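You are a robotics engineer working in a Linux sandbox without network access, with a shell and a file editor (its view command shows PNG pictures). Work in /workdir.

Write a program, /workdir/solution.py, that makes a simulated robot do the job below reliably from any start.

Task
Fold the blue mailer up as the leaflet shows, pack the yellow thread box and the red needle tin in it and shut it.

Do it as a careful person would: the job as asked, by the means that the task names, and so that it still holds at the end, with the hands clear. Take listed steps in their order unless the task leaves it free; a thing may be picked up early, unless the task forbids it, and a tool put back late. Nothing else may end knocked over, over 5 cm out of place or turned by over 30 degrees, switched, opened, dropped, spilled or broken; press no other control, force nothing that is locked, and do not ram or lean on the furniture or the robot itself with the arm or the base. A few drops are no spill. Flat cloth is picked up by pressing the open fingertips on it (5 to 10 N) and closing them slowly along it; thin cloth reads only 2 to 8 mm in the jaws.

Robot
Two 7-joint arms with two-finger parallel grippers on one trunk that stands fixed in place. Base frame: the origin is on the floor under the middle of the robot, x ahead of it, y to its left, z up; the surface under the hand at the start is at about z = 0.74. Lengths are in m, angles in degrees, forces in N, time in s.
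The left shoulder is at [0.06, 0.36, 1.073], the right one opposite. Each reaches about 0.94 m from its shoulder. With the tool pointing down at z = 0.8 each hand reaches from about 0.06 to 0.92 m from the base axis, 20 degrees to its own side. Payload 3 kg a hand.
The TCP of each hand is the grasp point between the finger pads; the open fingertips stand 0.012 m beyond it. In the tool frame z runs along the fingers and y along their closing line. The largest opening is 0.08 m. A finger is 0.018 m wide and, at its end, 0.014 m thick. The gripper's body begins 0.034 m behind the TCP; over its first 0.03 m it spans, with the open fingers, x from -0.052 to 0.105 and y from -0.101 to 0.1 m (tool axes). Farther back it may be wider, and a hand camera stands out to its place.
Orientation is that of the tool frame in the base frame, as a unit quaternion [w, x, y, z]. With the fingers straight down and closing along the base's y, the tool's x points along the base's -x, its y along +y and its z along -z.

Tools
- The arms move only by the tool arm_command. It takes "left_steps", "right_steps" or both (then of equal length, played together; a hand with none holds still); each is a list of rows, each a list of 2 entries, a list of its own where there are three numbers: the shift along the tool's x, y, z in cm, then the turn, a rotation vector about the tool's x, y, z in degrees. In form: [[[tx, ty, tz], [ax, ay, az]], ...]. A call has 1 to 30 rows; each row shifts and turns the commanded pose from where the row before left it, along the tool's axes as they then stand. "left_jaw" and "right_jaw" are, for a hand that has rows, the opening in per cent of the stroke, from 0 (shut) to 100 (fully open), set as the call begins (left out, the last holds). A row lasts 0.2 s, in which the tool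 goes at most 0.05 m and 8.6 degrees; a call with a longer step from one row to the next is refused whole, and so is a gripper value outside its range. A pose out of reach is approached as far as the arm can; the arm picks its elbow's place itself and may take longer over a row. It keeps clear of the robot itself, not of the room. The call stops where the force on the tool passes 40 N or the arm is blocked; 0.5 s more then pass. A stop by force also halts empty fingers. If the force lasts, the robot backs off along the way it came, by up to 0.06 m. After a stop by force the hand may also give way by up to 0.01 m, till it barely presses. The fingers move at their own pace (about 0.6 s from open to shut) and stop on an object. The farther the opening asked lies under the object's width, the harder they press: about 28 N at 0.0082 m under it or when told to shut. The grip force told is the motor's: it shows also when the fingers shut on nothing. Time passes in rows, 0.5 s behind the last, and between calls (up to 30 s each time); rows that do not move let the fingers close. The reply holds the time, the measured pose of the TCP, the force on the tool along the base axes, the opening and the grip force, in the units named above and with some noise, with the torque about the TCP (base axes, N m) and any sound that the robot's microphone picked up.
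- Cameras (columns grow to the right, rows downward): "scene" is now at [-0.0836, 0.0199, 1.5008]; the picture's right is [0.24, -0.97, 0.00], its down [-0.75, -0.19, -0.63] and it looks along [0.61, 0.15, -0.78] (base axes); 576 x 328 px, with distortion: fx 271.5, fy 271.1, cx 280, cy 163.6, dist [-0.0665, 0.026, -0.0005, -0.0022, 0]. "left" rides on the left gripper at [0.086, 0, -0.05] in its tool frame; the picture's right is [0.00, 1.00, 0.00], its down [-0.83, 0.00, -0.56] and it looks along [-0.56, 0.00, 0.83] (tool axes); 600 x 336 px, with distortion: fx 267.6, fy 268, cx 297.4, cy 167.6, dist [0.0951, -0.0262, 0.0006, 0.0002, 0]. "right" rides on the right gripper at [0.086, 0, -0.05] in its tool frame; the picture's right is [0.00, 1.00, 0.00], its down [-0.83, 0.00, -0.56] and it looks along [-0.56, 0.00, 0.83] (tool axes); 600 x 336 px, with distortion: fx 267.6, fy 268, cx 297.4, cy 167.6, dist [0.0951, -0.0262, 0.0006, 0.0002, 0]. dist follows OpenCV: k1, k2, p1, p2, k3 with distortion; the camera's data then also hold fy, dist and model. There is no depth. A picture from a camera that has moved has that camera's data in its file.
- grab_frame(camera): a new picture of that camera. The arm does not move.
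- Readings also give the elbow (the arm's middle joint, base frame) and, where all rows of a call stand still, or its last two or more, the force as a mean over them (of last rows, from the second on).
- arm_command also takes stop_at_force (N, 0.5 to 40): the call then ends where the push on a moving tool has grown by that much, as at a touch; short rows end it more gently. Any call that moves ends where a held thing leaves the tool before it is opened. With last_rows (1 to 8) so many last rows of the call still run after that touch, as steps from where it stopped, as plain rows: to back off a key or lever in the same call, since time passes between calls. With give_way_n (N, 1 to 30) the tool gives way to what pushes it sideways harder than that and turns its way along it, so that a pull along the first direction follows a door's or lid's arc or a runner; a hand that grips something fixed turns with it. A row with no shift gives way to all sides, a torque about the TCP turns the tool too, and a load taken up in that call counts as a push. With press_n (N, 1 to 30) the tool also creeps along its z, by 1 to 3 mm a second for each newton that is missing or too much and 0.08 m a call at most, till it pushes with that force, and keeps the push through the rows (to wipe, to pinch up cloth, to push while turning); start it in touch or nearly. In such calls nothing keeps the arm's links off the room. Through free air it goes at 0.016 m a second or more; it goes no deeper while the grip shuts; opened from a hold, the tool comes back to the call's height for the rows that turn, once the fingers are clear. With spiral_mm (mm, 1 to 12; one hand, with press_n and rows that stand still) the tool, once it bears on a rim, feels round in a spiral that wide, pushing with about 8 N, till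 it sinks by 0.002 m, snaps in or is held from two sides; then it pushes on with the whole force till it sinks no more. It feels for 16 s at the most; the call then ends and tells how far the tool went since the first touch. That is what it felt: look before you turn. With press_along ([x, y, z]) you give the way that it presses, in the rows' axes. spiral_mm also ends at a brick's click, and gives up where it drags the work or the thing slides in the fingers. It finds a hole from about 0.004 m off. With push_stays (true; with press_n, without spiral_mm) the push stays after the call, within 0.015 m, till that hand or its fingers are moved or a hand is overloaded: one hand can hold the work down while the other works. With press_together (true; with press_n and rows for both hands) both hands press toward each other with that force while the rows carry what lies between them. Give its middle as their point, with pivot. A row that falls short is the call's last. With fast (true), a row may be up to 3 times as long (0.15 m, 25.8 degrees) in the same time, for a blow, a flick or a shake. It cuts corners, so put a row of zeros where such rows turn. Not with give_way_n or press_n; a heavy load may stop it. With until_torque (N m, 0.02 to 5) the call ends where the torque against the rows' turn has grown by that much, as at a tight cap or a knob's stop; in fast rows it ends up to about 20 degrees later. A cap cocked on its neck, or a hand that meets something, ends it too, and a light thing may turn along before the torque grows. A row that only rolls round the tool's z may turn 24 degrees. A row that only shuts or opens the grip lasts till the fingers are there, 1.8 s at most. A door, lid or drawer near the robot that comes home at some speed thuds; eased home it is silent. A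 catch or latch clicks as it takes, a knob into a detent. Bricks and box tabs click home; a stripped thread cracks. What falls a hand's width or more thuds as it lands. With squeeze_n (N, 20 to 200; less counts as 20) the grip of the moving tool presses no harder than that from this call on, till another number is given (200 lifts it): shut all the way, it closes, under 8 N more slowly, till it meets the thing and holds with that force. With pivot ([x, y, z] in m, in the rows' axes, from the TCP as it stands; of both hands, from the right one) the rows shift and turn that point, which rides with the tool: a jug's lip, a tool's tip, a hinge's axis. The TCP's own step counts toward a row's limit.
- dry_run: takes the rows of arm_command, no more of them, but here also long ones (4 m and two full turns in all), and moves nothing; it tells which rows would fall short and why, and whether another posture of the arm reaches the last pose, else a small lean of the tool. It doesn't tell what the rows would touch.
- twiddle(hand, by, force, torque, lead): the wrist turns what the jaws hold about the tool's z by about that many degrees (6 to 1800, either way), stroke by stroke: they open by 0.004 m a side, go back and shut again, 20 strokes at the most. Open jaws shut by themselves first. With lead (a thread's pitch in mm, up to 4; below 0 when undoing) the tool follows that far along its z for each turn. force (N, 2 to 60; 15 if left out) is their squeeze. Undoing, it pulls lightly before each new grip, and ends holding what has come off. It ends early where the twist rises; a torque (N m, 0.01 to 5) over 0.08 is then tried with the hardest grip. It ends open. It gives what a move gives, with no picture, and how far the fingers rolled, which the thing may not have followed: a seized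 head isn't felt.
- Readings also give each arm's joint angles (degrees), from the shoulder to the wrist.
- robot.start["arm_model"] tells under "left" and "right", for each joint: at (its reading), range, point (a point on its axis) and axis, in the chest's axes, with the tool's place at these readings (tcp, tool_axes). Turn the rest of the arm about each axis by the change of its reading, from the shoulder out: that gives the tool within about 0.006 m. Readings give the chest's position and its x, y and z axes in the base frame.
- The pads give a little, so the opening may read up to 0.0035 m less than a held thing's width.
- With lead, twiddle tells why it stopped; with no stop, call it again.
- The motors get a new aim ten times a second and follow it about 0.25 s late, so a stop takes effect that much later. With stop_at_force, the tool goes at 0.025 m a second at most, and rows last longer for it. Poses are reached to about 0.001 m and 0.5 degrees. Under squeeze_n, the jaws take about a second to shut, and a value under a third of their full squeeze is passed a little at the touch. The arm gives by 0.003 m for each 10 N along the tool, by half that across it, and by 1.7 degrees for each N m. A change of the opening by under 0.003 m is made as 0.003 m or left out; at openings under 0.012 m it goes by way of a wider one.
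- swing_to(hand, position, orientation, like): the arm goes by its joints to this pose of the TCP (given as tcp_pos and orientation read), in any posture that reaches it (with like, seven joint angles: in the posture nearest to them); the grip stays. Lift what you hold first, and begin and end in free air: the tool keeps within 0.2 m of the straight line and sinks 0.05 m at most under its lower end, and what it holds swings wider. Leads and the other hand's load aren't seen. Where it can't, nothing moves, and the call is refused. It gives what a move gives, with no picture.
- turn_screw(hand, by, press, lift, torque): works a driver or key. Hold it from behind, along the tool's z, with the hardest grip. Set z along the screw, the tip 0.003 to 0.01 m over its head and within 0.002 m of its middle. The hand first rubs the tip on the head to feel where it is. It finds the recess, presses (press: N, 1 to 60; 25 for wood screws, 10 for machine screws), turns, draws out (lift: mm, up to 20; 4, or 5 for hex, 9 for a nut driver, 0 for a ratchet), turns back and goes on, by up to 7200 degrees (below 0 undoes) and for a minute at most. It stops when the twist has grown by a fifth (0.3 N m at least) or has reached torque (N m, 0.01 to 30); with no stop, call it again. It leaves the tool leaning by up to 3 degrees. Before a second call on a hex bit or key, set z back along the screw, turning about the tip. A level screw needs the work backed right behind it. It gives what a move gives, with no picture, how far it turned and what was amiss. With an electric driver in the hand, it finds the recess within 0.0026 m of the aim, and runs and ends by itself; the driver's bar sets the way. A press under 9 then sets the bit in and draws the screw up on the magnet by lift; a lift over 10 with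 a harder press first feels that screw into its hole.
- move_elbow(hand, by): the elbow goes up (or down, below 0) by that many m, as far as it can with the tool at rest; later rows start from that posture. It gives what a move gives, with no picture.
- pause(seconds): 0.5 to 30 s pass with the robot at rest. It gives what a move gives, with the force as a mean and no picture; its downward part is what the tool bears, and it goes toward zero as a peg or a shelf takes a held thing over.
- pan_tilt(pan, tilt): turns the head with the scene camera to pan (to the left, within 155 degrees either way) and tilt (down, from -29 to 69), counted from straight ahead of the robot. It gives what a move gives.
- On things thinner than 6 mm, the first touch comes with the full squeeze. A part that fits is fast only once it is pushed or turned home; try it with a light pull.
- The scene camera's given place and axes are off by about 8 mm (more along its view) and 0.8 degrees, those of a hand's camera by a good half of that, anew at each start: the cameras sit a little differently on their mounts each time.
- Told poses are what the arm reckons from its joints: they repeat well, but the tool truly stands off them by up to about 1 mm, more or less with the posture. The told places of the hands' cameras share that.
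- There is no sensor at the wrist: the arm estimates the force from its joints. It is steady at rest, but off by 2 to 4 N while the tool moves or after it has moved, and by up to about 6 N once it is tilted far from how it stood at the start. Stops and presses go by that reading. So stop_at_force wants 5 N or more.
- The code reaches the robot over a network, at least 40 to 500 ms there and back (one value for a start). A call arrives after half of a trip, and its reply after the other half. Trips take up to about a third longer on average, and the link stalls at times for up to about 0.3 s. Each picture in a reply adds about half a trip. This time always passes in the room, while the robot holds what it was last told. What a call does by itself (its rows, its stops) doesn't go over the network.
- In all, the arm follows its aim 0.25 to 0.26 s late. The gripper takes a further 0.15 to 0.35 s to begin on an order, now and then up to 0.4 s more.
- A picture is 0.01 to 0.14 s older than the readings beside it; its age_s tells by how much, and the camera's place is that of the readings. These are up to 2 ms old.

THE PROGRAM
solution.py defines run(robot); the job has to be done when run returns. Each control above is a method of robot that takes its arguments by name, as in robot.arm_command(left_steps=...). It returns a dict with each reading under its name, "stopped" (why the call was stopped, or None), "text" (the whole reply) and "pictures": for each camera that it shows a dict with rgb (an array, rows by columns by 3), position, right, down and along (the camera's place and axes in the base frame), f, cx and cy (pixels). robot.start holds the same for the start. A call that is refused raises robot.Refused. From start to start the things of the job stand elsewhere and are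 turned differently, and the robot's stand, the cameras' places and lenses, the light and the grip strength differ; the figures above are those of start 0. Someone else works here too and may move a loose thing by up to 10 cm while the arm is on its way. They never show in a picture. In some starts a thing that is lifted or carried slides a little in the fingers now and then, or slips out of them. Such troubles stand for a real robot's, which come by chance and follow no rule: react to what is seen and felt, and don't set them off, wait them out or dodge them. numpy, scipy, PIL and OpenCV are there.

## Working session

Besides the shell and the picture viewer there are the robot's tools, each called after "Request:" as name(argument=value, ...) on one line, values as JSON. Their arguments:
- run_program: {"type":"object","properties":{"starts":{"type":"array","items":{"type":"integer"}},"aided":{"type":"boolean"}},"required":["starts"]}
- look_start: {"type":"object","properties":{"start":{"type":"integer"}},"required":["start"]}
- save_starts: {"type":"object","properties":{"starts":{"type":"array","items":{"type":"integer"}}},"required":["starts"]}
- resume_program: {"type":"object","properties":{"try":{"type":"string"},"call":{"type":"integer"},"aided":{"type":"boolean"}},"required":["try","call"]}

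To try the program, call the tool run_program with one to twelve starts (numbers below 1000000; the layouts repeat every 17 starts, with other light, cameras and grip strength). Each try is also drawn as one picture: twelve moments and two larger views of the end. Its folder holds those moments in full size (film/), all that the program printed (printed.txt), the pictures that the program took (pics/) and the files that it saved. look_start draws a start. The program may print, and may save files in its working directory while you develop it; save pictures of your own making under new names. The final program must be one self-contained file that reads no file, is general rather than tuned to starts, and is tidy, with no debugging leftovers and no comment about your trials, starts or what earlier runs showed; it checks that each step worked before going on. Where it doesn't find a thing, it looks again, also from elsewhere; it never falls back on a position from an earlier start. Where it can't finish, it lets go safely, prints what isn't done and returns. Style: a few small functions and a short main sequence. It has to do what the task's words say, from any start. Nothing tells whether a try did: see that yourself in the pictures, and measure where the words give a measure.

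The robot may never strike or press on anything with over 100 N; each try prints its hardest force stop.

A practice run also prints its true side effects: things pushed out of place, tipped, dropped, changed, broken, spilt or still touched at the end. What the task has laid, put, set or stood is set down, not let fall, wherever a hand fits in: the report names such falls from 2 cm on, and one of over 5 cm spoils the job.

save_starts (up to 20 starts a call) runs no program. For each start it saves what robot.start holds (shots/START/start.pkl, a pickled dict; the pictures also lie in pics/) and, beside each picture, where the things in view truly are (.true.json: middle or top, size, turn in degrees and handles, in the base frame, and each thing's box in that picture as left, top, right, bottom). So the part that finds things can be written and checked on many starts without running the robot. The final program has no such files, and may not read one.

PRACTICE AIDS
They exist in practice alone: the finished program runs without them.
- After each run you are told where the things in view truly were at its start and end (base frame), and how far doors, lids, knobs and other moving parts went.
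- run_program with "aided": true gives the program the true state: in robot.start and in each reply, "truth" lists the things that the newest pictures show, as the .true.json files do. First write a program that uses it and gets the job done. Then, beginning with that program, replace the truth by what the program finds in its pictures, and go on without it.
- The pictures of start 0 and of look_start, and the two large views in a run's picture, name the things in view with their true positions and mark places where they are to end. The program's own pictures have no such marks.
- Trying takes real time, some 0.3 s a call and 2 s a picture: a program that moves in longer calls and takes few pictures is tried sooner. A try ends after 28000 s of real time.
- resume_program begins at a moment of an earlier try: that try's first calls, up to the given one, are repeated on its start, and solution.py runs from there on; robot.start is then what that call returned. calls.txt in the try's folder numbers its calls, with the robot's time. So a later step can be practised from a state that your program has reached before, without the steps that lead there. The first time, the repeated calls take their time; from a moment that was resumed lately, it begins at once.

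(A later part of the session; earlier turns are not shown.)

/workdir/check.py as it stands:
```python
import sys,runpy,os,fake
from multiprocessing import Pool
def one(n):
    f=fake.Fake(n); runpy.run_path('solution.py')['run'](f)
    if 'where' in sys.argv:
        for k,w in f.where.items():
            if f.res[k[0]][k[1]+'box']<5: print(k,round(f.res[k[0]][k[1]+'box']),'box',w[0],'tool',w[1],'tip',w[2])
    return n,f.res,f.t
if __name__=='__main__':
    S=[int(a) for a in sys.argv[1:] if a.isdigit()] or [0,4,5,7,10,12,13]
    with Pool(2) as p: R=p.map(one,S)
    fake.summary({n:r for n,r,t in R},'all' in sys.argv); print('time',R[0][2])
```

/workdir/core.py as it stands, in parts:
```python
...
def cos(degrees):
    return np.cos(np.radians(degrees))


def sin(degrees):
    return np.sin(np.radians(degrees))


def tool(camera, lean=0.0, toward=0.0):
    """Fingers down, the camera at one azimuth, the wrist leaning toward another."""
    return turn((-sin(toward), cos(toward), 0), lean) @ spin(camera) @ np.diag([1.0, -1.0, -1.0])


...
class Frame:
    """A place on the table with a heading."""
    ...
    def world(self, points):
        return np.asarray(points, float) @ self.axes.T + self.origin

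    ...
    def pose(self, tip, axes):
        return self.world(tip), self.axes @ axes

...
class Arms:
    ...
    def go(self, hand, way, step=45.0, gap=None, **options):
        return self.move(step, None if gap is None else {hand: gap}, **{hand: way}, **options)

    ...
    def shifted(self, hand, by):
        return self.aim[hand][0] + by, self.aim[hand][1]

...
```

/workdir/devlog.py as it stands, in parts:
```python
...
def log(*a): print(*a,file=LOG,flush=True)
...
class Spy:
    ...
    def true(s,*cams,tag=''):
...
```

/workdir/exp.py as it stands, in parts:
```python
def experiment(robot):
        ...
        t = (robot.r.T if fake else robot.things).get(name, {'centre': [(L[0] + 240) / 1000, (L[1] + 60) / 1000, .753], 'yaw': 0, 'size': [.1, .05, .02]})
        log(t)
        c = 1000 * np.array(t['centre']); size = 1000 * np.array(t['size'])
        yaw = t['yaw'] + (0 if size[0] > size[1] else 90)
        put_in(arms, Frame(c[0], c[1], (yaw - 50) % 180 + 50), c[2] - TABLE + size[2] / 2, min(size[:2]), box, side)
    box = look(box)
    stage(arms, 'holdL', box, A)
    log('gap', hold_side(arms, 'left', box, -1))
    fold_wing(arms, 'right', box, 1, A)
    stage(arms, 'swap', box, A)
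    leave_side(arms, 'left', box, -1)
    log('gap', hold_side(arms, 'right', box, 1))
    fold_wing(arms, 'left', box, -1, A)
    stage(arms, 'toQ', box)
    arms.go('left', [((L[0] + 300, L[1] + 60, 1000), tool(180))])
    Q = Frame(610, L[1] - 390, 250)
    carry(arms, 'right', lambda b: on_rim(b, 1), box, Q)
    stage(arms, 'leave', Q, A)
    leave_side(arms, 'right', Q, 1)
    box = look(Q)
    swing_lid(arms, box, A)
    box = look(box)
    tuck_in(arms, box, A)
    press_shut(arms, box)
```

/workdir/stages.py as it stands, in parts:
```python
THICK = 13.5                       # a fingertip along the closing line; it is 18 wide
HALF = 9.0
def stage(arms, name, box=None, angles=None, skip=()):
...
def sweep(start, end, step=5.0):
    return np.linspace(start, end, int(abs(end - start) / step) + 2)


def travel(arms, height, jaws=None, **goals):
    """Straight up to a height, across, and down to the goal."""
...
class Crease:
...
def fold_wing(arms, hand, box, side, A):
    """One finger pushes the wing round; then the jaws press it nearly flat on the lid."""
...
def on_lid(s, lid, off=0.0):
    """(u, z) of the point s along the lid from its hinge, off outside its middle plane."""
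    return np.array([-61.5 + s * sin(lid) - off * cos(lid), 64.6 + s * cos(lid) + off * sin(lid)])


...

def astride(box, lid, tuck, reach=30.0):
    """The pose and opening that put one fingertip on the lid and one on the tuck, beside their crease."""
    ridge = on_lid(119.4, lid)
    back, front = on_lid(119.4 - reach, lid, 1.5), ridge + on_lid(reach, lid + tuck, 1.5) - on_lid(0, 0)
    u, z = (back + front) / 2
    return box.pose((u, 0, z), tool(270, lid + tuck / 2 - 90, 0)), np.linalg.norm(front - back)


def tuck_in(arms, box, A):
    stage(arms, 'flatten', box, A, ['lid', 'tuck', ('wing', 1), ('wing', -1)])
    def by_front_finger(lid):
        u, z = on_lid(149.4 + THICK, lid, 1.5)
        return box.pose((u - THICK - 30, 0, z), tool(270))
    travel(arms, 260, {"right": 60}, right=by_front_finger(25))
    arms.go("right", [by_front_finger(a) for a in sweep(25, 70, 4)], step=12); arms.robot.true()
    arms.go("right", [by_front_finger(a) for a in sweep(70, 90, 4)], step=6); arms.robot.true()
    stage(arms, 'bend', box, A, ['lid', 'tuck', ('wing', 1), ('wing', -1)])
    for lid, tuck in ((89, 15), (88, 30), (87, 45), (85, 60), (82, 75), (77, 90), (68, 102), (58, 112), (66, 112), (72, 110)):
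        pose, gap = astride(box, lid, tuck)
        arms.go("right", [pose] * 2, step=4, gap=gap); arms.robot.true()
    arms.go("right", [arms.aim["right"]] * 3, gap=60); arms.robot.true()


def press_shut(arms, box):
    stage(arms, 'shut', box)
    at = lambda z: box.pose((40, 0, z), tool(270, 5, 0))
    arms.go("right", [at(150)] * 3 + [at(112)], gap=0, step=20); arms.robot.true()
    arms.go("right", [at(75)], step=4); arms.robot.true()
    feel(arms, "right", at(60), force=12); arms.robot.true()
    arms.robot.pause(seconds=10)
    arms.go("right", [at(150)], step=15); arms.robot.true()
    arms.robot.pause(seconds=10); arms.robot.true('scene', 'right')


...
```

Request:
resume_program(try="054_start8", call=233, aided=true)

```text
start 8: the program ran to its end; ended at 607 s after 85 calls; force stops 0; side effects: mend box flap is still touched; picture: runs/056_start8/film.png
truly, at the start (base frame, m): blue mailer middle [0.589, -0.159, 0.741], turned 85.0 degrees; yellow thread box middle [0.545, 0.286, 0.754], turned 113.0 degrees; blue mailer inside top [0.585, -0.159, 0.743], turned 85.0 degrees; red needle tin middle [0.626, 0.325, 0.753], turned 120.0 degrees; mailer leaflet middle [0.328, 0.241, 0.873], turned 93.0 degrees; blue mailer front wall middle [0.681, -0.166, 0.741], turned to 0.0 degrees (shut 90.0, open 0.0); blue mailer back wall middle [0.496, -0.152, 0.741], turned to -0.0 degrees (shut 90.0, open 0.0); blue mailer left outer wall middle [0.578, -0.289, 0.741], turned to 0.0 degrees (shut 90.0, open 0.0); blue mailer left front ear middle [0.67, -0.288, 0.741], turned to -0.0 degrees (shut 90.0, open 0.0); blue mailer right outer wall middle [0.599, -0.029, 0.741], turned to 0.0 degrees (shut 90.0, open 0.0); blue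 mailer left wall top middle [0.576, -0.323, 0.741], turned to 0.0 degrees (shut 90.0, open 0.0); blue mailer left back ear middle [0.488, -0.274, 0.741], turned to 0.0 degrees (shut 90.0, open 0.0); posting tray middle [0.586, 0.305, 0.746], turned 116.0 degrees; blue mailer right front ear middle [0.69, -0.044, 0.741], turned to -0.0 degrees (shut 90.0, open 0.0); blue mailer right back ear middle [0.507, -0.03, 0.741], turned to 0.0 degrees (shut 90.0, open 0.0); blue mailer right wall top middle [0.602, 0.005, 0.741], turned to 0.0 degrees (shut 90.0, open 0.0)
truly, at the end (base frame, m): blue mailer middle [0.623, -0.109, 0.741], turned -21.0 degrees; yellow thread box middle [0.661, -0.126, 0.753], turned -111.0 degrees; red needle tin middle [0.591, -0.098, 0.752], turned -112.0 degrees; blue mailer tuck flap middle [0.6, -0.171, 0.879], turned to 16.0 degrees (shut 90.0, open 0.0); blue mailer lid middle [0.627, -0.1, 0.837], turned to 55.5 degrees (shut 90.0, open 0.0); blue mailer front wall middle [0.602, -0.166, 0.773], turned to 90.6 degrees (shut 90.0, open 0.0); blue mailer left lid wing middle [0.541, -0.082, 0.818], turned to 90.4 degrees (shut 90.0, open 0.0); blue mailer right lid wing middle [0.704, -0.143, 0.818], turned to 89.0 degrees (shut 90.0, open 0.0); blue mailer left wall top middle [0.534, -0.075, 0.805], turned to 81.4 degrees (shut 90.0, open 0.0); blue mailer right wall top middle [0.712, -0.143, 0.805], turned to 89.4 degrees (shut 90.0, open 0.0); blue mailer right inner wall middle [0.709, -0.141, 0.774], turned to 89.9 degrees (shut 90.0, open 0.0); blue mailer right outer wall middle [0.716, -0.144, 0.773], turned to 89.6 degrees (shut 90.0, open 0.0); blue mailer left outer wall middle [0.531, -0.074, 0.773], turned to 89.6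 degrees (shut 90.0, open 0.0); blue mailer back wall middle [0.645, -0.052, 0.773], turned to 91.2 degrees (shut 90.0, open 0.0); blue mailer right back ear middle [0.724, -0.111, 0.771], turned to 89.6 degrees (shut 90.0, open 0.0); posting tray middle [0.586, 0.305, 0.746], turned 116.0 degrees
truly, parts that move: blue mailer front wall turns from 90 (shut) to 0 (open) degrees: 0 at the start, 0 to 91.2 on the way, 90.6 at the end; blue mailer back wall turns from 90 (shut) to 0 (open) degrees: -0 at the start, -0 to 91.2 on the way, 91.2 at the end; blue mailer left outer wall turns from 90 (shut) to 0 (open) degrees: 0 at the start, 0 to 90.4 on the way, 89.6 at the end; blue mailer left front ear turns from 90 (shut) to 0 (open) degrees: -0 at the start, -0 to -0 on the way, -0 at the end; blue mailer right outer wall turns from 90 (shut) to 0 (open) degrees: 0 at the start, 0 to 90.4 on the way, 89.6 at the end; blue mailer left wall top turns from 90 (shut) to 0 (open) degrees: 0 at the start, 0 to 81.6 on the way, 81.4 at the end; blue mailer left back ear turns from 90 (shut) to 0 (open) degrees: 0 at the start, 0 to 0 on the way, 0 at the end; blue mailer right front ear turns from 90 (shut) to 0 (open) degrees: -0 at the start, -0 to -0 on the way, -0 at the end
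```

```bash
cd /workdir && cat $(ls -d runs/* | tail -1)/log.txt
```

```text
  1 TRUE look [ 583. -106.    2.] dyaw -180 tilt 0 F=90 B=89 be+=90 O-=90 T-=82 I-=99 O+=90 T+=89 I+=90
== wing1
  2  458s R -118.2,177.5,120.7 f-1,0,-0 g55.5 
  3  459s R -117.8,127.8,119.7 f-2,2,-0 g55.5 
  4  462s R -75.7,122.0,120.8 f-3,4,-1 g55.4 
  5 TRUE  [ 1. -1.  3.] dyaw 0 tilt 1 F=90 B=91 Lid=7 be+=90 O-=90 T-=82 I-=99 O+=90 T+=89 I+=90 W+=28
  6  465s R -62.5,66.8,120.2 f1,3,-1 g55.6 
  7 TRUE  [-1. -1.  2.] dyaw 1 tilt 0 F=90 B=89 Lid=-3 be+=90 O-=90 T-=82 I-=99 O+=90 T+=89 I+=90 W+=126
  8  470s R -55.7,64.0,120.9 f-2,2,0 g15.0 
  9 TRUE  [ 0. -1.  2.] dyaw 0 tilt 0 F=90 be+=90 O-=90 T-=82 I-=99 O+=90 T+=89 I+=90 W+=155
 10  473s R -55.7,178.3,120.6 f-1,-1,0 g55.6 
 11 TRUE  [0. 0. 2.] dyaw 0 tilt 0 F=90 B=90 be+=90 O-=90 T-=82 I-=99 O+=90 T+=89 I+=90 W+=89
== swap
 12  475s L 26.5,-95.5,35.8 f-1,1,-0 g39.4 
 13  478s L 24.9,-224.0,140.2 f1,0,1 g39.4 
 14  482s R 38.4,94.3,80.0 f1,-2,0 g39.6 
 15  483s R 38.1,94.4,37.2 f-1,-1,-1 g39.6 
 16  486s R 38.1,94.3,37.1 f-1,-1,-1 g9.6 
gap 9.6
== wing-1
 17  490s L -118.7,-177.6,120.4 f-1,1,4 g55.5 
 18  491s L -118.0,-127.4,120.0 f-0,0,2 g55.5 
 19  494s L -76.7,-121.8,120.9 f-3,-3,1 g55.2 
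 20 TRUE  [0. 0. 3.] dyaw 0 tilt 1 F=90 B=91 Lid=7 be+=90 O-=90 T-=81 I-=98 O+=90 T+=90 I+=91 W-=28 W+=89
 21  497s L -63.2,-66.2,119.6 f-1,-2,2 g55.6 
 22 TRUE  [-1. -0.  2.] dyaw -1 tilt 0 F=90 B=89 Lid=-3 be+=90 O-=90 T-=81 I-=98 O+=90 T+=90 I+=91 W-=128 W+=89
 23  502s L -56.0,-63.3,120.6 f-2,-1,3 g14.3 
 24 TRUE  [0. 0. 2.] dyaw 0 tilt 0 F=90 B=90 be+=90 O-=90 T-=81 I-=98 O+=90 T+=90 I+=91 W-=158 W+=89
 25  505s L -55.4,-178.2,119.7 f-2,1,3 g55.9 
 26 TRUE  [ 0. -1.  2.] dyaw 0 tilt 0 F=90 B=90 be+=90 O-=90 T-=81 I-=98 O+=90 T+=90 I+=91 W-=91 W+=89
== toQ
 27  509s L -45.4,-406.4,260.8 f0,3,-2 g55.9 
 28  512s R -102.6,111.3,36.9 f-0,-1,-0 g9.5 
== leave
 29  514s R 38.2,94.3,37.0 f-1,1,-2 g39.4 
 30  516s R 38.2,225.4,139.4 f-0,2,-0 g39.4 
 31 TRUE look [-0.6 -1.3  1. ] dyaw 0 tilt 0 F=90 B=90 be+=90 T-=81 O+=90 T+=89 I+=90 W-=90 W+=89
== swing
 32  520s R -61.7,-0.6,263.8 f1,1,-0 g49.5 
 33  522s R -61.4,0.4,219.2 f-0,1,-0 g49.5 
 34  524s R -61.3,0.4,219.2 f-0,1,-0 g2.9 
tuck 2.9
 35  527s R 1.4,0.6,206.4 f1,-3,7 g2.9 
 36 TRUE  [0.6 1.3 2. ] dyaw 0 tilt 0 F=90 B=91 Lid=22 Tuck=2 O-=90 T-=81 I-=98 O+=90 T+=89 I+=90 W-=90 W+=89
 37  529s R 52.7,0.5,167.5 f-0,-1,3 g2.9 
 38 TRUE  [-2.2  0.3  1. ] dyaw 1 tilt 0 F=90 B=91 Lid=47 O-=90 T-=81 I-=98 O+=90 T+=89 I+=90 W-=90 W+=89
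 39  532s R 83.9,0.5,111.8 f0,0,4 g2.9 
 40 TRUE  [-3.2 -0.1  2. ] dyaw 1 tilt 0 F=90 B=91 Lid=71 be+=90 O-=90 T-=81 I-=98 O+=90 T+=89 I+=90 W-=90 W+=89
 42  543s R 83.9,0.4,111.7 f-1,1,1 g59.8 
 43 TRUE  [-3.2 -0.1  1. ] dyaw 1 tilt 0 F=90 B=91 Lid=62 be+=90 O-=90 T-=81 I-=98 O+=90 T+=89 I+=90 W-=90 W+=89
 44  545s R 124.4,0.7,170.5 f-0,-0,-0 g59.7 
 45 TRUE  [-2.8 -1.   1. ] dyaw 1 tilt 0 F=90 Lid=42 be+=90 O-=90 T-=81 I-=98 O+=90 T+=89 I+=90 W-=90 W+=89
 46 TRUE look [-2.8 -1.   1. ] dyaw 1 tilt 0 F=90 Lid=42 be+=90 O-=90 T-=81 I-=98 O+=90 T+=89 I+=90 W-=90 W+=89
== flatten
 47  548s R -37.4,0.6,212.0 f-1,-0,-0 g59.7 
 48  552s R 47.8,0.5,120.6 f-1,2,0 g59.8 
 49 TRUE  [0.9 0.3 1. ] dyaw -1 tilt 0 F=90 B=91 Lid=69 be+=90 O-=90 T-=81 I-=98 O+=90 T+=89 I+=90 W-=90 W+=89
 50  555s R 57.3,0.3,67.4 f1,-0,7 g59.7 
 51 TRUE  [1.9 0.7 1. ] dyaw 0 tilt 0 F=90 B=91 Lid=88 Tuck=2 be+=90 O-=90 T-=81 I-=98 O+=90 T+=89 I+=90 W-=90 W+=89
== bend
 52  557s R 57.5,0.8,66.4 f0,-1,8 g59.8 
 53 TRUE  [1.9 0.7 2. ] dyaw 0 tilt 1 F=90 B=91 Lid=88 Tuck=12 be+=90 O-=90 T-=81 I-=98 O+=90 T+=89 I+=90 W-=90 W+=89
 54  558s R 57.3,1.5,65.6 f1,0,9 g59.8 
 55 TRUE  [-0.3  0.9  4. ] dyaw 0 tilt 3 F=90 B=91 Lid=88 Tuck=21 be+=90 O-=90 T-=81 I-=98 O+=90 T+=89 I+=90 W-=90 W+=89
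 56  560s R 55.5,1.6,64.8 f1,0,10 g56.5 
 57 TRUE  [-0.3  0.9  2. ] dyaw 0 tilt 1 F=91 B=91 Lid=87 Tuck=33 be+=90 O-=90 T-=81 I-=98 O+=90 T+=89 I+=90 W-=90 W+=89
 58  561s R 52.2,1.5,65.7 f4,1,10 g53.2 
 59 TRUE  [-5.1  2.5  2. ] dyaw -1 tilt 0 F=91 B=91 Lid=87 Tuck=36 be+=90 O-=90 T-=81 I-=98 O+=90 T+=89 I+=90 W-=90 W+=89
 60  563s R 48.9,1.3,67.8 f4,0,7 g49.0 
 61 TRUE  [-13.   4.   2.] dyaw -2 tilt 0 F=91 B=91 Lid=87 Tuck=32 be+=90 O-=90 T-=81 I-=98 O+=90 T+=89 I+=90 W-=90 W+=89
 62  564s R 44.2,1.1,73.9 f1,2,0 g44.9 
 63 TRUE  [-22.2   2.9   1. ] dyaw -2 tilt 0 F=91 B=91 Lid=88 Tuck=22 be+=90 O-=90 T-=81 I-=98 O+=90 T+=89 I+=90 W-=90 W+=89
 64  566s R 37.9,0.8,89.4 f0,2,-0 g39.8 
 65 TRUE  [-29.1   1.6   1. ] dyaw -2 tilt 0 F=91 B=91 Lid=82 Tuck=19 be+=90 O-=90 T-=81 I-=98 O+=90 T+=89 I+=90 W-=90 W+=89
 66  568s R 29.7,0.7,105.3 f1,-2,-2 g35.5 
 67 TRUE  [-30.4   2.2   1. ] dyaw -2 tilt 0 F=91 B=91 Lid=75 Tuck=18 be+=90 O-=90 T-=81 I-=98 O+=90 T+=89 I+=90 W-=90 W+=89
 68  570s R 35.1,0.3,92.6 f-1,0,2 g35.7 
 69 TRUE  [-31.3   1.9   1. ] dyaw -2 tilt 0 F=91 B=91 Lid=81 Tuck=18 be+=90 O-=90 T-=81 I-=98 O+=90 T+=89 I+=90 W-=90 W+=89
 70  572s R 37.3,0.9,82.3 f-1,1,2 g35.7 
 71 TRUE  [-32.3   1.6   1. ] dyaw -2 tilt 0 F=91 B=91 Lid=86 Tuck=18 be+=90 O-=90 T-=81 I-=98 O+=90 T+=89 I+=90 W-=90 W+=89
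 72  574s R 37.2,0.9,82.5 f-2,1,2 g59.5 
 73 TRUE  [-32.3   1.6   2. ] dyaw -2 tilt 0 F=91 B=91 Lid=88 Tuck=18 be+=90 O-=90 T-=81 I-=98 O+=90 T+=89 I+=90 W-=90 W+=89
== shut
 74  577s R 39.9,0.6,111.4 f-0,-2,1 g0.0 
 75 TRUE  [-34.5   1.9   1. ] dyaw -2 tilt 0 F=91 B=91 Lid=69 Tuck=16 be+=90 O-=90 T-=81 I-=98 O+=90 T+=89 I+=90 W-=90 W+=89
 76  580s R 40.4,0.1,74.8 f0,-1,1 g0.0 
 77 TRUE  [-37.7   1.8   1. ] dyaw -2 tilt 0 F=91 B=91 Lid=84 Tuck=16 be+=90 O-=90 T-=81 I-=98 O+=90 T+=89 I+=90 W-=90 W+=89
 78  583s R 39.8,0.2,65.9 f1,1,3 g0.0 STOP row 11 (right hand): changed by as much as was asked
 79 TRUE  [-38.6   1.5   1. ] dyaw -2 tilt 0 F=91 B=91 Lid=88 Tuck=16 be+=90 O-=90 T-=81 I-=98 O+=90 T+=89 I+=90 W-=90 W+=89
 81  595s R 38.9,-0.5,149.5 f0,0,-1 g0.0 
 82 TRUE  [-38.6   1.5   1. ] dyaw -2 tilt 0 F=91 B=91 Lid=55 Tuck=16 O-=90 T-=81 I-=98 O+=90 T+=89 I+=90 W-=90 W+=89
 85 TRUE  [-38.6   1.5   1. ] dyaw -2 tilt 0 F=91 B=91 Lid=56 Tuck=16 be+=90 O-=90 T-=81 O+=90 T+=89 I+=90 W-=90 W+=89
```

```bash
cd /workdir && python3 - <<'E'
s=open('stages.py').read()
s=s.replace('''def tuck_in(arms, box, A):
''','''def back_up(arms, box, A):
    """The left hand's open fingers stand against the back wall and square the box up."""
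    A['lid'] = 42
    stage(arms, 'backstop', box, A)
    at = lambda u: box.pose((u - 1.5 - HALF * cos(38), 0, 46), tool(180, 38, 180))
    travel(arms, 150, {"left": 80}, left=at(-90))
    arms.go("left", [at(-70)], step=10)
    arms.go("left", [at(-57.5)], step=3)
    return Frame(*box.world((4, 0, 0))[:2], box.yaw)


def tuck_in(arms, box, A):
''')
open('stages.py','w').write(s)
for f in ('exp.py','exp2.py'):
    s=open(f).read()
    s=s.replace("    tuck_in(arms, box, A)","    box = back_up(arms, box, A)\n    tuck_in(arms, box, A)")
    s=s.replace("Q = Frame(610, L[1] - 390, 250)","Q = Frame(L[0] + 255, min(-110, L[1] - 250), 250)")
    if f=='exp2.py':
        a=s.index("    fold_wing(arms, 'right'"); b=s.index("    box = back_up")
        s=s[:a]+s[b:]
    open(f,'w').write(s)
E
cat core.py devlog.py stages.py exp.py > solution.py; OMP_NUM_THREADS=1 python3 check.py 8 4 12 13 7 0 | tail -9; cat core.py devlog.py stages.py exp2.py > solution.py; cat exp2.py
```

```text
wing-1         Lleaf=-2(s12)
toQ           
leave          Rerr=-24(s12)
swing          Rerr=-38(s12) Rj4=33(s13)
backstop       Lleaf=23(s13)
flatten        hands=25(s4)
bend          
shut           hands=12(s13)
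time 188.80000000000007


def experiment(robot):
    robot, arms, look, box, L = begin(robot)
    fake = type(robot.r).__name__ == 'Fake'
    away = ((L[0] + 250, L[1] - 130, 1050), tool(120))
    if fake:
        box = Frame(L[0] + 290, L[1] - 390, 180)
        arms.move(left=[away], right=[box.pose((60, 180, 250), tool(0))])
    box.yaw = box.yaw % 360; box = Frame(box.x, box.y, box.yaw)
    A = dict(FOLDED)
    box = back_up(arms, box, A)
    tuck_in(arms, box, A)
    press_shut(arms, box)
```

Request:
resume_program(try="056_start8", call=279, aided=true)

```text
start 8: the program ran to its end; ended at 616 s after 43 calls; force stops 0; side effects: none; picture: runs/057_start8/film.png
truly, at the start (base frame, m): blue mailer middle [0.589, -0.159, 0.741], turned 85.0 degrees; yellow thread box middle [0.545, 0.286, 0.754], turned 113.0 degrees; blue mailer inside top [0.585, -0.159, 0.743], turned 85.0 degrees; red needle tin middle [0.626, 0.325, 0.753], turned 120.0 degrees; mailer leaflet middle [0.328, 0.241, 0.873], turned 93.0 degrees; blue mailer front wall middle [0.681, -0.166, 0.741], turned to 0.0 degrees (shut 90.0, open 0.0); blue mailer back wall middle [0.496, -0.152, 0.741], turned to -0.0 degrees (shut 90.0, open 0.0); blue mailer left outer wall middle [0.578, -0.289, 0.741], turned to 0.0 degrees (shut 90.0, open 0.0); blue mailer left front ear middle [0.67, -0.288, 0.741], turned to -0.0 degrees (shut 90.0, open 0.0); blue mailer right outer wall middle [0.599, -0.029, 0.741], turned to 0.0 degrees (shut 90.0, open 0.0); blue mailer left wall top middle [0.576, -0.323, 0.741], turned to 0.0 degrees (shut 90.0, open 0.0); blue mailer left back ear middle [0.488, -0.274, 0.741], turned to 0.0 degrees (shut 90.0, open 0.0); posting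 tray middle [0.586, 0.305, 0.746], turned 116.0 degrees; blue mailer right front ear middle [0.69, -0.044, 0.741], turned to -0.0 degrees (shut 90.0, open 0.0); blue mailer right back ear middle [0.507, -0.03, 0.741], turned to 0.0 degrees (shut 90.0, open 0.0); blue mailer right wall top middle [0.602, 0.005, 0.741], turned to 0.0 degrees (shut 90.0, open 0.0)
truly, at the end (base frame, m): blue mailer middle [0.61, -0.148, 0.741], turned -19.0 degrees; yellow thread box middle [0.648, -0.161, 0.753], turned -109.0 degrees; red needle tin middle [0.579, -0.134, 0.752], turned -111.0 degrees; blue mailer back wall middle [0.63, -0.09, 0.773], turned to 91.2 degrees (shut 90.0, open 0.0); blue mailer tuck flap middle [0.588, -0.21, 0.881], turned to 11.1 degrees (shut 90.0, open 0.0); blue mailer lid middle [0.613, -0.138, 0.838], turned to 55.3 degrees (shut 90.0, open 0.0); blue mailer left lid wing middle [0.527, -0.122, 0.819], turned to 90.4 degrees (shut 90.0, open 0.0); blue mailer left inner wall middle [0.524, -0.118, 0.775], turned to 97.9 degrees (shut 90.0, open 0.0); blue mailer left wall top middle [0.52, -0.116, 0.805], turned to 81.4 degrees (shut 90.0, open 0.0); blue mailer right wall top middle [0.7, -0.179, 0.805], turned to 89.4 degrees (shut 90.0, open 0.0); blue mailer left outer wall middle [0.517, -0.115, 0.773], turned to 89.6 degrees (shut 90.0, open 0.0); blue mailer right outer wall middle [0.703, -0.18, 0.773], turned to 89.6 degrees (shut 90.0, open 0.0); blue mailer front wall middle [0.59, -0.205, 0.773], turned to 90.6 degrees (shut 90.0, open 0.0); blue mailer left front ear middle [0.509, -0.148, 0.771], turned to 89.6 degrees (shut 90.0, open 0.0); brush tray middle [0.365, -0.077, 0.576], turned 90.0 degrees; posting tray middle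 [0.586, 0.305, 0.746], turned 116.0 degrees
truly, parts that move: blue mailer front wall turns from 90 (shut) to 0 (open) degrees: 0 at the start, 0 to 91.2 on the way, 90.6 at the end; blue mailer back wall turns from 90 (shut) to 0 (open) degrees: -0 at the start, -0 to 91.2 on the way, 91.2 at the end; blue mailer left outer wall turns from 90 (shut) to 0 (open) degrees: 0 at the start, 0 to 90.4 on the way, 89.6 at the end; blue mailer left front ear turns from 90 (shut) to 0 (open) degrees: -0 at the start, -0 to 90 on the way, 89.6 at the end; blue mailer right outer wall turns from 90 (shut) to 0 (open) degrees: 0 at the start, 0 to 90.4 on the way, 89.6 at the end; blue mailer left wall top turns from 90 (shut) to 0 (open) degrees: 0 at the start, 0 to 81.6 on the way, 81.4 at the end; blue mailer left back ear turns from 90 (shut) to 0 (open) degrees: 0 at the start, 0 to 0 on the way, 0 at the end; blue mailer right front ear turns from 90 (shut) to 0 (open) degrees: -0 at the start, -0 to -0 on the way, -0 at the end
```

```bash
cd /workdir && cat $(ls -d runs/* | tail -1)/log.txt | sed 's/be+=90 //; s/O-=90 //; s/O+=90 //'
```

```text
  1 TRUE look [ 609. -145.    1.] dyaw -109 tilt 0 F=90 B=91 Lid=42 fe-=90 T-=81 I-=98 T+=89 I+=90 W-=90 W+=89
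== backstop
  2  551s L -100.0,-0.1,46.3 f-0,-0,-0 g80.0 
  3  552s L -80.0,-0.2,45.5 f-2,-0,2 g80.0 
  4  554s L -66.7,-0.2,45.8 f-1,-0,-0 g80.0 
== flatten
  5  557s R -37.4,-0.1,213.1 f-2,1,-0 g59.7 
  6  560s R 47.9,-0.4,121.8 f-2,0,2 g59.7 
  7 TRUE  [0.1 0.4 2. ] dyaw 0 tilt 0 F=90 B=91 Lid=68 fe-=90 T-=81 I-=98 T+=89 W-=90 W+=89
  8  564s R 58.2,-0.6,67.5 f-0,0,4 g59.7 
  9 TRUE  [2.3 0.1 1. ] dyaw 0 tilt 0 F=90 B=91 Lid=88 fe-=90 T-=81 I-=98 T+=89 W-=90 W+=89
== bend
 10  566s R 57.9,-0.2,67.2 f1,-0,5 g59.8 
 11 TRUE  [2.3 0.1 2. ] dyaw 0 tilt 0 F=90 B=91 Lid=88 Tuck=10 fe-=90 T-=81 I-=98 T+=89 W-=90 W+=89
 12  567s R 58.0,0.1,66.9 f2,1,9 g59.8 
 13 TRUE  [ 1.4 -0.3  3. ] dyaw 0 tilt 1 F=90 B=91 Lid=88 Tuck=18 fe-=90 T-=81 I-=98 T+=89 W-=90 W+=89
 14  568s R 56.5,0.6,65.4 f3,-3,9 g56.7 
 15 TRUE  [-3.7  2.2  5. ] dyaw -1 tilt 3 F=91 B=91 Lid=87 Tuck=27 fe-=90 T-=81 I-=98 T+=89 W-=90 W+=89
 16  570s R 54.4,0.6,66.2 f5,0,8 g53.9 
 17 TRUE  [-4.7  1.9  3. ] dyaw -1 tilt 1 F=91 B=91 Lid=87 Tuck=33 fe-=90 T-=81 I-=98 T+=89 W-=90 W+=89
 18  571s R 52.6,0.7,68.8 f7,0,5 g50.4 
 19 TRUE  [-5.6  1.6  2. ] dyaw 0 tilt 0 F=91 B=91 Lid=87 Tuck=34 fe-=90 T-=81 I-=98 T+=89 W-=90 W+=89
 20  573s R 47.8,0.5,75.3 f6,0,1 g45.1 
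 21 TRUE  [-6.5  1.2  1. ] dyaw 0 tilt 0 F=91 B=91 Lid=88 Tuck=28 fe-=90 T-=81 I-=98 T+=89 W-=90 W+=89
 22  575s R 38.9,-0.2,90.6 f0,0,-0 g40.2 
 23 TRUE  [-2.4  1.6  1. ] dyaw 0 tilt 0 F=91 B=91 Lid=84 Tuck=16 fe-=90 T-=81 I-=98 T+=89 W-=90 W+=89
 24  577s R 30.2,-0.6,106.5 f1,-0,0 g36.2 
 25 TRUE  [-2.4  1.6  1. ] dyaw 0 tilt 0 F=91 B=91 Lid=76 Tuck=16 fe-=90 T-=81 I-=98 T+=89 W-=90 W+=89
 26  579s R 35.4,-0.2,93.3 f-3,-1,0 g36.2 
 27 TRUE  [-2.4  1.6  1. ] dyaw 0 tilt 0 F=91 B=91 Lid=84 Tuck=16 fe-=90 T-=81 I-=98 T+=89 W-=90 W+=89
 28  581s R 37.9,-0.6,85.5 f-1,-2,8 g35.2 
 29 TRUE  [-2.4  1.6  2. ] dyaw 0 tilt 0 F=91 B=91 Lid=88 Tuck=16 fe-=90 T-=81 I-=98 T+=89 W-=90 W+=89
 30  583s R 38.4,-0.2,90.3 f1,-2,10 g58.9 
 31 TRUE  [-1.5  1.9 11. ] dyaw 0 tilt 9 F=91 B=91 Lid=88 Tuck=17 fe-=90 T-=81 I-=98 T+=89 W-=90 W+=89
== shut
 32  586s R 40.2,-0.3,112.6 f0,1,1 g0.0 
 33 TRUE  [-2.4  1.6  1. ] dyaw 0 tilt 0 F=91 B=91 Lid=67 Tuck=15 fe-=90 T-=81 I-=98 T+=89 W-=90 W+=89
 34  589s R 40.6,-0.5,76.0 f1,1,1 g0.0 
 35 TRUE  [-2.4  1.6  1. ] dyaw 0 tilt 0 F=91 B=91 Lid=85 Tuck=15 fe-=90 T-=81 I-=98 T+=89 W-=90 W+=89
 36  592s R 40.0,-0.7,69.3 f2,1,1 g0.0 STOP row 10 (right hand): changed by as much as was asked
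 37 TRUE  [-2.4  1.6  1. ] dyaw 0 tilt 0 F=91 B=91 Lid=88 Tuck=11 fe-=90 T-=81 I-=98 T+=89 W-=90 W+=89
 39  604s R 39.9,-0.2,149.1 f-1,-1,-2 g0.0 
 40 TRUE  [-1.5  1.9  1. ] dyaw 0 tilt 0 F=91 B=91 Lid=55 Tuck=11 fe-=90 T-=81 I-=98 T+=89 W-=90 W+=89
 43 TRUE  [-1.5  1.9  1. ] dyaw 0 tilt 0 F=91 B=91 Lid=55 Tuck=11 fe-=90 T-=81 I-=98 T+=89 W-=90
```

```bash
cd /workdir && python3 - <<'E'
s=open('stages.py').read()
a=s.index('def astride'); b=s.index('def back_up')
s=s[:a]+'''def by_front_finger(box, point, lean=0.0):
    """The open right hand with the inner corner of its front finger at this (u, z)."""
    return box.pose((point[0] - 40 * cos(lean), 0, point[1] + 40 * sin(lean)), tool(270, lean, 0))


def on_tuck(box, lid, tuck):
    """The front finger on the tuck; the other one keeps the box from tipping while the lid lies flat."""
    point = on_lid(119.4, lid) + on_lid(38, lid + tuck, -1.5) - on_lid(0, 0)
    return by_front_finger(box, point, min(0.45 * tuck, 27))


'''+s[b:]
a=s.index('def tuck_in'); b=s.index('def press_shut')
s=s[:a]+'''def tuck_in(arms, box, A):
    stage(arms, 'flatten', box, A, ['lid', 'tuck', ('wing', 1), ('wing', -1)])
    flatten = lambda lid: by_front_finger(box, on_lid(170, lid, 1.5) - (THICK, 0))
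    travel(arms, 250, {"right": 80}, right=flatten(28))
    arms.go("right", [flatten(a) for a in sweep(28, 86, 4)], step=12); arms.robot.true()
    stage(arms, 'bend', box, A, ['lid', 'tuck', ('wing', 1), ('wing', -1)])
    for lid, tuck in ((88, 0), (88, 20), (88, 40), (87, 55), (85, 64), (80, 76), (74, 86), (66, 94), (58, 98), (56, 108), (57, 118), (62, 116), (68, 113)):
        arms.go("right", [on_tuck(box, lid, tuck)], step=4); arms.robot.true()
    arms.go("right", [arms.shifted("right", box.axes @ (22, 0, 8))], step=6); arms.robot.true()
    arms.go("right", [arms.shifted("right", box.axes @ (10, 0, 70))], step=20); arms.robot.true()


'''+s[b:]
s=s.replace("box.world((4, 0, 0))","box.world((1.5, 0, 0))")
s=s.replace("""    at = lambda z: box.pose((40, 0, z), tool(270, 5, 0))
    arms.go("right", [at(150)] * 3 + [at(112)], gap=0, step=20); arms.robot.true()""","""    at = lambda z: box.pose((40, 0, z), tool(270, 12, 0))
    arms.go("right", [at(150)] * 3 + [at(112)], gap=0, step=20); arms.robot.true()""")
open('stages.py','w').write(s)
E
cat core.py devlog.py stages.py exp.py > solution.py; OMP_NUM_THREADS=1 python3 check.py 8 4 | tail -6; cat core.py devlog.py stages.py exp2.py > solution.py
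```

```text
swing         
backstop      
flatten        hands=20(s8)
bend           hands=20(s4)
shut           hands=18(s8)
time 189.40000000000003
```

Request:
resume_program(try="056_start8", call=279, aided=true)

```text
start 8: the program ran to its end; ended at 616 s after 49 calls; force stops 0; side effects: none; picture: runs/058_start8/film.png
truly, at the start (base frame, m): blue mailer middle [0.589, -0.159, 0.741], turned 85.0 degrees; yellow thread box middle [0.545, 0.286, 0.754], turned 113.0 degrees; blue mailer inside top [0.585, -0.159, 0.743], turned 85.0 degrees; red needle tin middle [0.626, 0.325, 0.753], turned 120.0 degrees; mailer leaflet middle [0.328, 0.241, 0.873], turned 93.0 degrees; blue mailer front wall middle [0.681, -0.166, 0.741], turned to 0.0 degrees (shut 90.0, open 0.0); blue mailer back wall middle [0.496, -0.152, 0.741], turned to -0.0 degrees (shut 90.0, open 0.0); blue mailer left outer wall middle [0.578, -0.289, 0.741], turned to 0.0 degrees (shut 90.0, open 0.0); blue mailer left front ear middle [0.67, -0.288, 0.741], turned to -0.0 degrees (shut 90.0, open 0.0); blue mailer right outer wall middle [0.599, -0.029, 0.741], turned to 0.0 degrees (shut 90.0, open 0.0); blue mailer left wall top middle [0.576, -0.323, 0.741], turned to 0.0 degrees (shut 90.0, open 0.0); blue mailer left back ear middle [0.488, -0.274, 0.741], turned to 0.0 degrees (shut 90.0, open 0.0); posting tray middle [0.586, 0.305, 0.746], turned 116.0 degrees; blue mailer right front ear middle [0.69, -0.044, 0.741], turned to -0.0 degrees (shut 90.0, open 0.0); blue mailer right back ear middle [0.507, -0.03, 0.741], turned to 0.0 degrees (shut 90.0, open 0.0); blue mailer right wall top middle [0.602, 0.005, 0.741], turned to 0.0 degrees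 (shut 90.0, open 0.0)
truly, at the end (base frame, m): blue mailer middle [0.6, -0.173, 0.741], turned -19.0 degrees; blue mailer back wall middle [0.62, -0.115, 0.773], turned to 91.2 degrees (shut 90.0, open 0.0); blue mailer tuck flap middle [0.578, -0.236, 0.878], turned to 20.1 degrees (shut 90.0, open 0.0); blue mailer lid middle [0.603, -0.163, 0.838], turned to 55.0 degrees (shut 90.0, open 0.0); blue mailer left lid wing middle [0.517, -0.147, 0.819], turned to 90.4 degrees (shut 90.0, open 0.0); blue mailer left wall top middle [0.51, -0.141, 0.805], turned to 81.4 degrees (shut 90.0, open 0.0); blue mailer right wall top middle [0.69, -0.204, 0.805], turned to 89.4 degrees (shut 90.0, open 0.0); blue mailer left outer wall middle [0.507, -0.14, 0.773], turned to 89.6 degrees (shut 90.0, open 0.0); blue mailer right outer wall middle [0.693, -0.206, 0.773], turned to 89.6 degrees (shut 90.0, open 0.0); brush tray middle [0.365, -0.077, 0.576], turned 90.0 degrees; posting tray middle [0.586, 0.305, 0.746], turned 116.0 degrees; felt buffing ring middle [0.265, -0.03, 0.589], turned 90.0 degrees; worn brush ring middle [0.265, -0.124, 0.589], turned 90.0 degrees; carrier tray middle [0.36, 0.175, 0.583], turned 90.0 degrees; mailer leaflet middle [0.324, 0.247, 0.873], turned 92.0 degrees; t-shirt pile board middle [0.345, -0.345, 0.573], turned 90.0 degrees
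truly, parts that move: blue mailer front wall turns from 90 (shut) to 0 (open) degrees: 0 at the start, 0 to 91.3 on the way, 90.6 at the end; blue mailer back wall turns from 90 (shut) to 0 (open) degrees: -0 at the start, -0 to 91.2 on the way, 91.2 at the end; blue mailer left outer wall turns from 90 (shut) to 0 (open) degrees: 0 at the start, 0 to 89.6 on the way, 89.6 at the end; blue mailer left front ear turns from 90 (shut) to 0 (open) degrees: -0 at the start, -0 to -0 on the way, -0 at the end; blue mailer right outer wall turns from 90 (shut) to 0 (open) degrees: 0 at the start, 0 to 89.6 on the way, 89.6 at the end; blue mailer left wall top turns from 90 (shut) to 0 (open) degrees: 0 at the start, 0 to 81.4 on the way, 81.4 at the end; blue mailer left back ear turns from 90 (shut) to 0 (open) degrees: 0 at the start, 0 to 0 on the way, 0 at the end; blue mailer right front ear turns from 90 (shut) to 0 (open) degrees: -0 at the start, -0 to -0 on the way, -0 at the end
```

```bash
cd /workdir && cat > lg.sh <<'E'
cat $(ls -d runs/* | tail -1)/log.txt | sed -E 's/[fb]e[-+]=90 //g; s/O[-+]=90 //g'"$1"
E
sh lg.sh '; s/[TIW][-+]=[0-9]+ ?//g'
```

```text
  1 TRUE look [ 609. -145.    1.] dyaw -109 tilt 0 F=90 B=91 Lid=42 
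== backstop
  2  551s L -100.0,-0.1,46.3 f-0,-0,-0 g80.0 
  3  552s L -79.6,0.1,45.5 f-2,0,2 g80.0 
  4  554s L -67.3,-0.1,45.9 f-1,-0,0 g80.0 
== flatten
  5  557s R -36.4,-0.2,215.8 f1,0,-0 g79.6 
  6  561s R 55.5,-1.4,78.1 f1,-1,2 g79.6 
  7 TRUE  [ 3.9 -0.3  2. ] dyaw 0 tilt 0 F=90 B=91 Lid=84 Tuck=2 
== bend
  8  562s R 57.0,-0.5,68.7 f-1,1,2 g79.6 
  9 TRUE  [ 5.1 -0.9  1. ] dyaw 0 tilt 0 F=90 B=91 Lid=88 Tuck=2 
 10  564s R 55.6,-0.7,65.3 f1,-1,8 g80.0 
 11 TRUE  [ 3.9 -0.3  3. ] dyaw 0 tilt 1 F=90 B=91 Lid=88 Tuck=17 
 12  565s R 50.8,0.3,60.7 f2,0,8 g79.8 
 13 TRUE  [ 0.4 -2.5  5. ] dyaw 2 tilt 4 F=91 B=91 Lid=87 Tuck=39 
 14  566s R 47.2,0.3,62.5 f8,0,12 g80.0 
 15 TRUE  [-0.8 -1.9  4. ] dyaw 2 tilt 3 F=91 B=91 Lid=87 Tuck=47 
 16  568s R 44.0,-0.3,63.3 f9,-3,7 g80.0 
 17 TRUE  [-4.7 -0.   5. ] dyaw 0 tilt 3 F=91 B=91 Lid=87 Tuck=50 
 18  569s L -73.0,0.9,46.3 f-7,1,0 g80.0 R 39.0,-0.1,68.9 f8,1,-1 g80.0 
 19 TRUE  [-3.7  0.3  2. ] dyaw 0 tilt 0 F=91 B=91 Lid=87 Tuck=48 
 20  571s R 32.2,0.1,81.0 f5,-0,1 g80.0 
 21 TRUE  [-2.8  0.6  1. ] dyaw 0 tilt 0 F=91 B=91 Lid=87 Tuck=32 
 22  574s R 24.5,-1.1,95.3 f-0,-1,-1 g79.8 
 23 TRUE  [-0.6  0.3  1. ] dyaw 0 tilt 0 F=91 B=91 Lid=84 Tuck=27 
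 24  575s R 18.8,-0.7,110.8 f-1,2,1 g79.6 
 25 TRUE  [0.4 0.7 1. ] dyaw 0 tilt 0 F=91 B=91 Lid=78 Tuck=26 
 26  577s R 11.1,-0.9,112.4 f1,-1,1 g80.0 
 27 TRUE  [-0.6  0.3  1. ] dyaw 0 tilt 0 F=91 B=91 Lid=78 Tuck=25 
 28  578s R 4.5,-0.7,109.4 f1,0,1 g79.8 
 29 TRUE  [-0.6  0.3  1. ] dyaw 0 tilt 0 F=91 B=91 Lid=80 Tuck=24 
 30  579s R 8.6,-0.6,100.1 f-1,0,2 g79.6 
 31 TRUE  [2.6 0.4 1. ] dyaw 0 tilt 0 F=91 B=91 Lid=84 Tuck=24 
 32  581s R 11.5,-0.2,92.5 f-1,1,8 g78.8 
 33 TRUE  [3.6 0.7 2. ] dyaw 0 tilt 1 F=91 B=91 Lid=88 Tuck=22 
 34  582s R 33.5,-0.5,97.4 f-2,2,-0 g79.6 
 35 TRUE  [24.7  0.6  1. ] dyaw 0 tilt 0 F=91 B=91 Lid=86 Tuck=21 
 36  584s R 43.9,-0.5,167.6 f-1,1,-1 g79.6 
 37 TRUE  [25.7  0.9  1. ] dyaw 0 tilt 0 F=91 B=91 Lid=54 Tuck=21 
== shut
 38  586s R 40.4,-0.2,111.7 f-0,1,1 g0.0 
 39 TRUE  [25.7  0.9  1. ] dyaw 0 tilt 0 F=91 B=91 Lid=63 Tuck=21 
 40  589s R 40.8,-0.3,74.8 f1,0,2 g0.0 
 41 TRUE  [24.7  0.6  1. ] dyaw 0 tilt 0 F=91 B=91 Lid=85 Tuck=21 
 42  592s R 41.0,-0.4,70.9 f1,0,2 g0.0 STOP row 9 (right hand): changed by as much as was asked
 43 TRUE  [24.7  0.6  1. ] dyaw 0 tilt 0 F=91 B=91 Lid=88 Tuck=20 
 45  605s R 40.5,-0.7,149.5 f-1,-1,-2 g0.0 
 46 TRUE  [27.9  0.6  1. ] dyaw 0 tilt 0 F=91 B=91 Lid=55 Tuck=20 
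 49 TRUE  [27.9  0.6  1. ] dyaw 0 tilt 0 B=91 Lid=55 Tuck=20 
```

```bash
cd /workdir && python3 - <<'E'
s=open('stages.py').read()
s=s.replace("on_lid(38, lid + tuck, -1.5) - on_lid(0, 0)","on_lid(40, lid + tuck, 1.5 - np.interp(tuck, (0, 20, 60, 110), (0, 4, 10, 13))) - on_lid(0, 0)")
s=s.replace("min(0.45 * tuck, 27))","min(0.47 * tuck, 26))")
s=s.replace("(87, 55), (85, 64), (80, 76), (74, 86)","(87, 55), (86, 66), (80, 77), (74, 86)")
s=s.replace("HALF * cos(38), 0, 46)","HALF * cos(38), 0, 53)")
open('stages.py','w').write(s)
E
grep -h "leaflet" runs/05[4-8]*/*.txt | head; cat core.py devlog.py stages.py exp2.py > solution.py
```

```text
(no output)
```

Request:
resume_program(try="056_start8", call=279, aided=true)

```text
start 8: the program ran to its end; ended at 615 s after 49 calls; force stops 0; side effects: none; picture: runs/059_start8/film.png
truly, at the start (base frame, m): blue mailer middle [0.589, -0.159, 0.741], turned 85.0 degrees; yellow thread box middle [0.545, 0.286, 0.754], turned 113.0 degrees; blue mailer inside top [0.585, -0.159, 0.743], turned 85.0 degrees; red needle tin middle [0.626, 0.325, 0.753], turned 120.0 degrees; mailer leaflet middle [0.328, 0.241, 0.873], turned 93.0 degrees; blue mailer front wall middle [0.681, -0.166, 0.741], turned to 0.0 degrees (shut 90.0, open 0.0); blue mailer back wall middle [0.496, -0.152, 0.741], turned to -0.0 degrees (shut 90.0, open 0.0); blue mailer left outer wall middle [0.578, -0.289, 0.741], turned to 0.0 degrees (shut 90.0, open 0.0); blue mailer left front ear middle [0.67, -0.288, 0.741], turned to -0.0 degrees (shut 90.0, open 0.0); blue mailer right outer wall middle [0.599, -0.029, 0.741], turned to 0.0 degrees (shut 90.0, open 0.0); blue mailer left wall top middle [0.576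, -0.323, 0.741], turned to 0.0 degrees (shut 90.0, open 0.0); blue mailer left back ear middle [0.488, -0.274, 0.741], turned to 0.0 degrees (shut 90.0, open 0.0); posting tray middle [0.586, 0.305, 0.746], turned 116.0 degrees; blue mailer right front ear middle [0.69, -0.044, 0.741], turned to -0.0 degrees (shut 90.0, open 0.0); blue mailer right back ear middle [0.507, -0.03, 0.741], turned to 0.0 degrees (shut 90.0, open 0.0); blue mailer right wall top middle [0.602, 0.005, 0.741], turned to 0.0 degrees (shut 90.0, open 0.0)
truly, at the end (base frame, m): blue mailer middle [0.61, -0.148, 0.741], turned -19.0 degrees; yellow thread box middle [0.649, -0.161, 0.753], turned -110.0 degrees; blue mailer back wall middle [0.63, -0.091, 0.773], turned to 91.2 degrees (shut 90.0, open 0.0); blue mailer tuck flap middle [0.588, -0.211, 0.876], turned to 25.1 degrees (shut 90.0, open 0.0); blue mailer lid middle [0.614, -0.138, 0.838], turned to 54.9 degrees (shut 90.0, open 0.0); blue mailer left lid wing middle [0.527, -0.123, 0.819], turned to 90.4 degrees (shut 90.0, open 0.0); blue mailer left wall top middle [0.52, -0.117, 0.805], turned to 81.4 degrees (shut 90.0, open 0.0); blue mailer left outer wall middle [0.517, -0.116, 0.773], turned to 89.6 degrees (shut 90.0, open 0.0); blue mailer front wall middle [0.59, -0.206, 0.773], turned to 90.7 degrees (shut 90.0, open 0.0); brush tray middle [0.365, -0.077, 0.576], turned 90.0 degrees; posting tray middle [0.586, 0.305, 0.746], turned 116.0 degrees; felt buffing ring middle [0.265, -0.03, 0.589], turned 90.0 degrees; worn brush ring middle [0.265, -0.124, 0.589], turned 90.0 degrees; carrier tray middle [0.36, 0.175, 0.583], turned 90.0 degrees; mailer leaflet middle [0.324, 0.247, 0.873], turned 92.0 degrees;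 t-shirt pile board middle [0.345, -0.345, 0.573], turned 90.0 degrees
truly, parts that move: blue mailer front wall turns from 90 (shut) to 0 (open) degrees: 0 at the start, 0 to 91.3 on the way, 90.7 at the end; blue mailer back wall turns from 90 (shut) to 0 (open) degrees: -0 at the start, -0 to 91.3 on the way, 91.2 at the end; blue mailer left outer wall turns from 90 (shut) to 0 (open) degrees: 0 at the start, 0 to 89.6 on the way, 89.6 at the end; blue mailer left front ear turns from 90 (shut) to 0 (open) degrees: -0 at the start, -0 to -0 on the way, -0 at the end; blue mailer right outer wall turns from 90 (shut) to 0 (open) degrees: 0 at the start, 0 to 89.6 on the way, 89.6 at the end; blue mailer left wall top turns from 90 (shut) to 0 (open) degrees: 0 at the start, 0 to 81.4 on the way, 81.4 at the end; blue mailer left back ear turns from 90 (shut) to 0 (open) degrees: 0 at the start, 0 to 0 on the way, 0 at the end; blue mailer right front ear turns from 90 (shut) to 0 (open) degrees: -0 at the start, -0 to -0 on the way, -0 at the end
```

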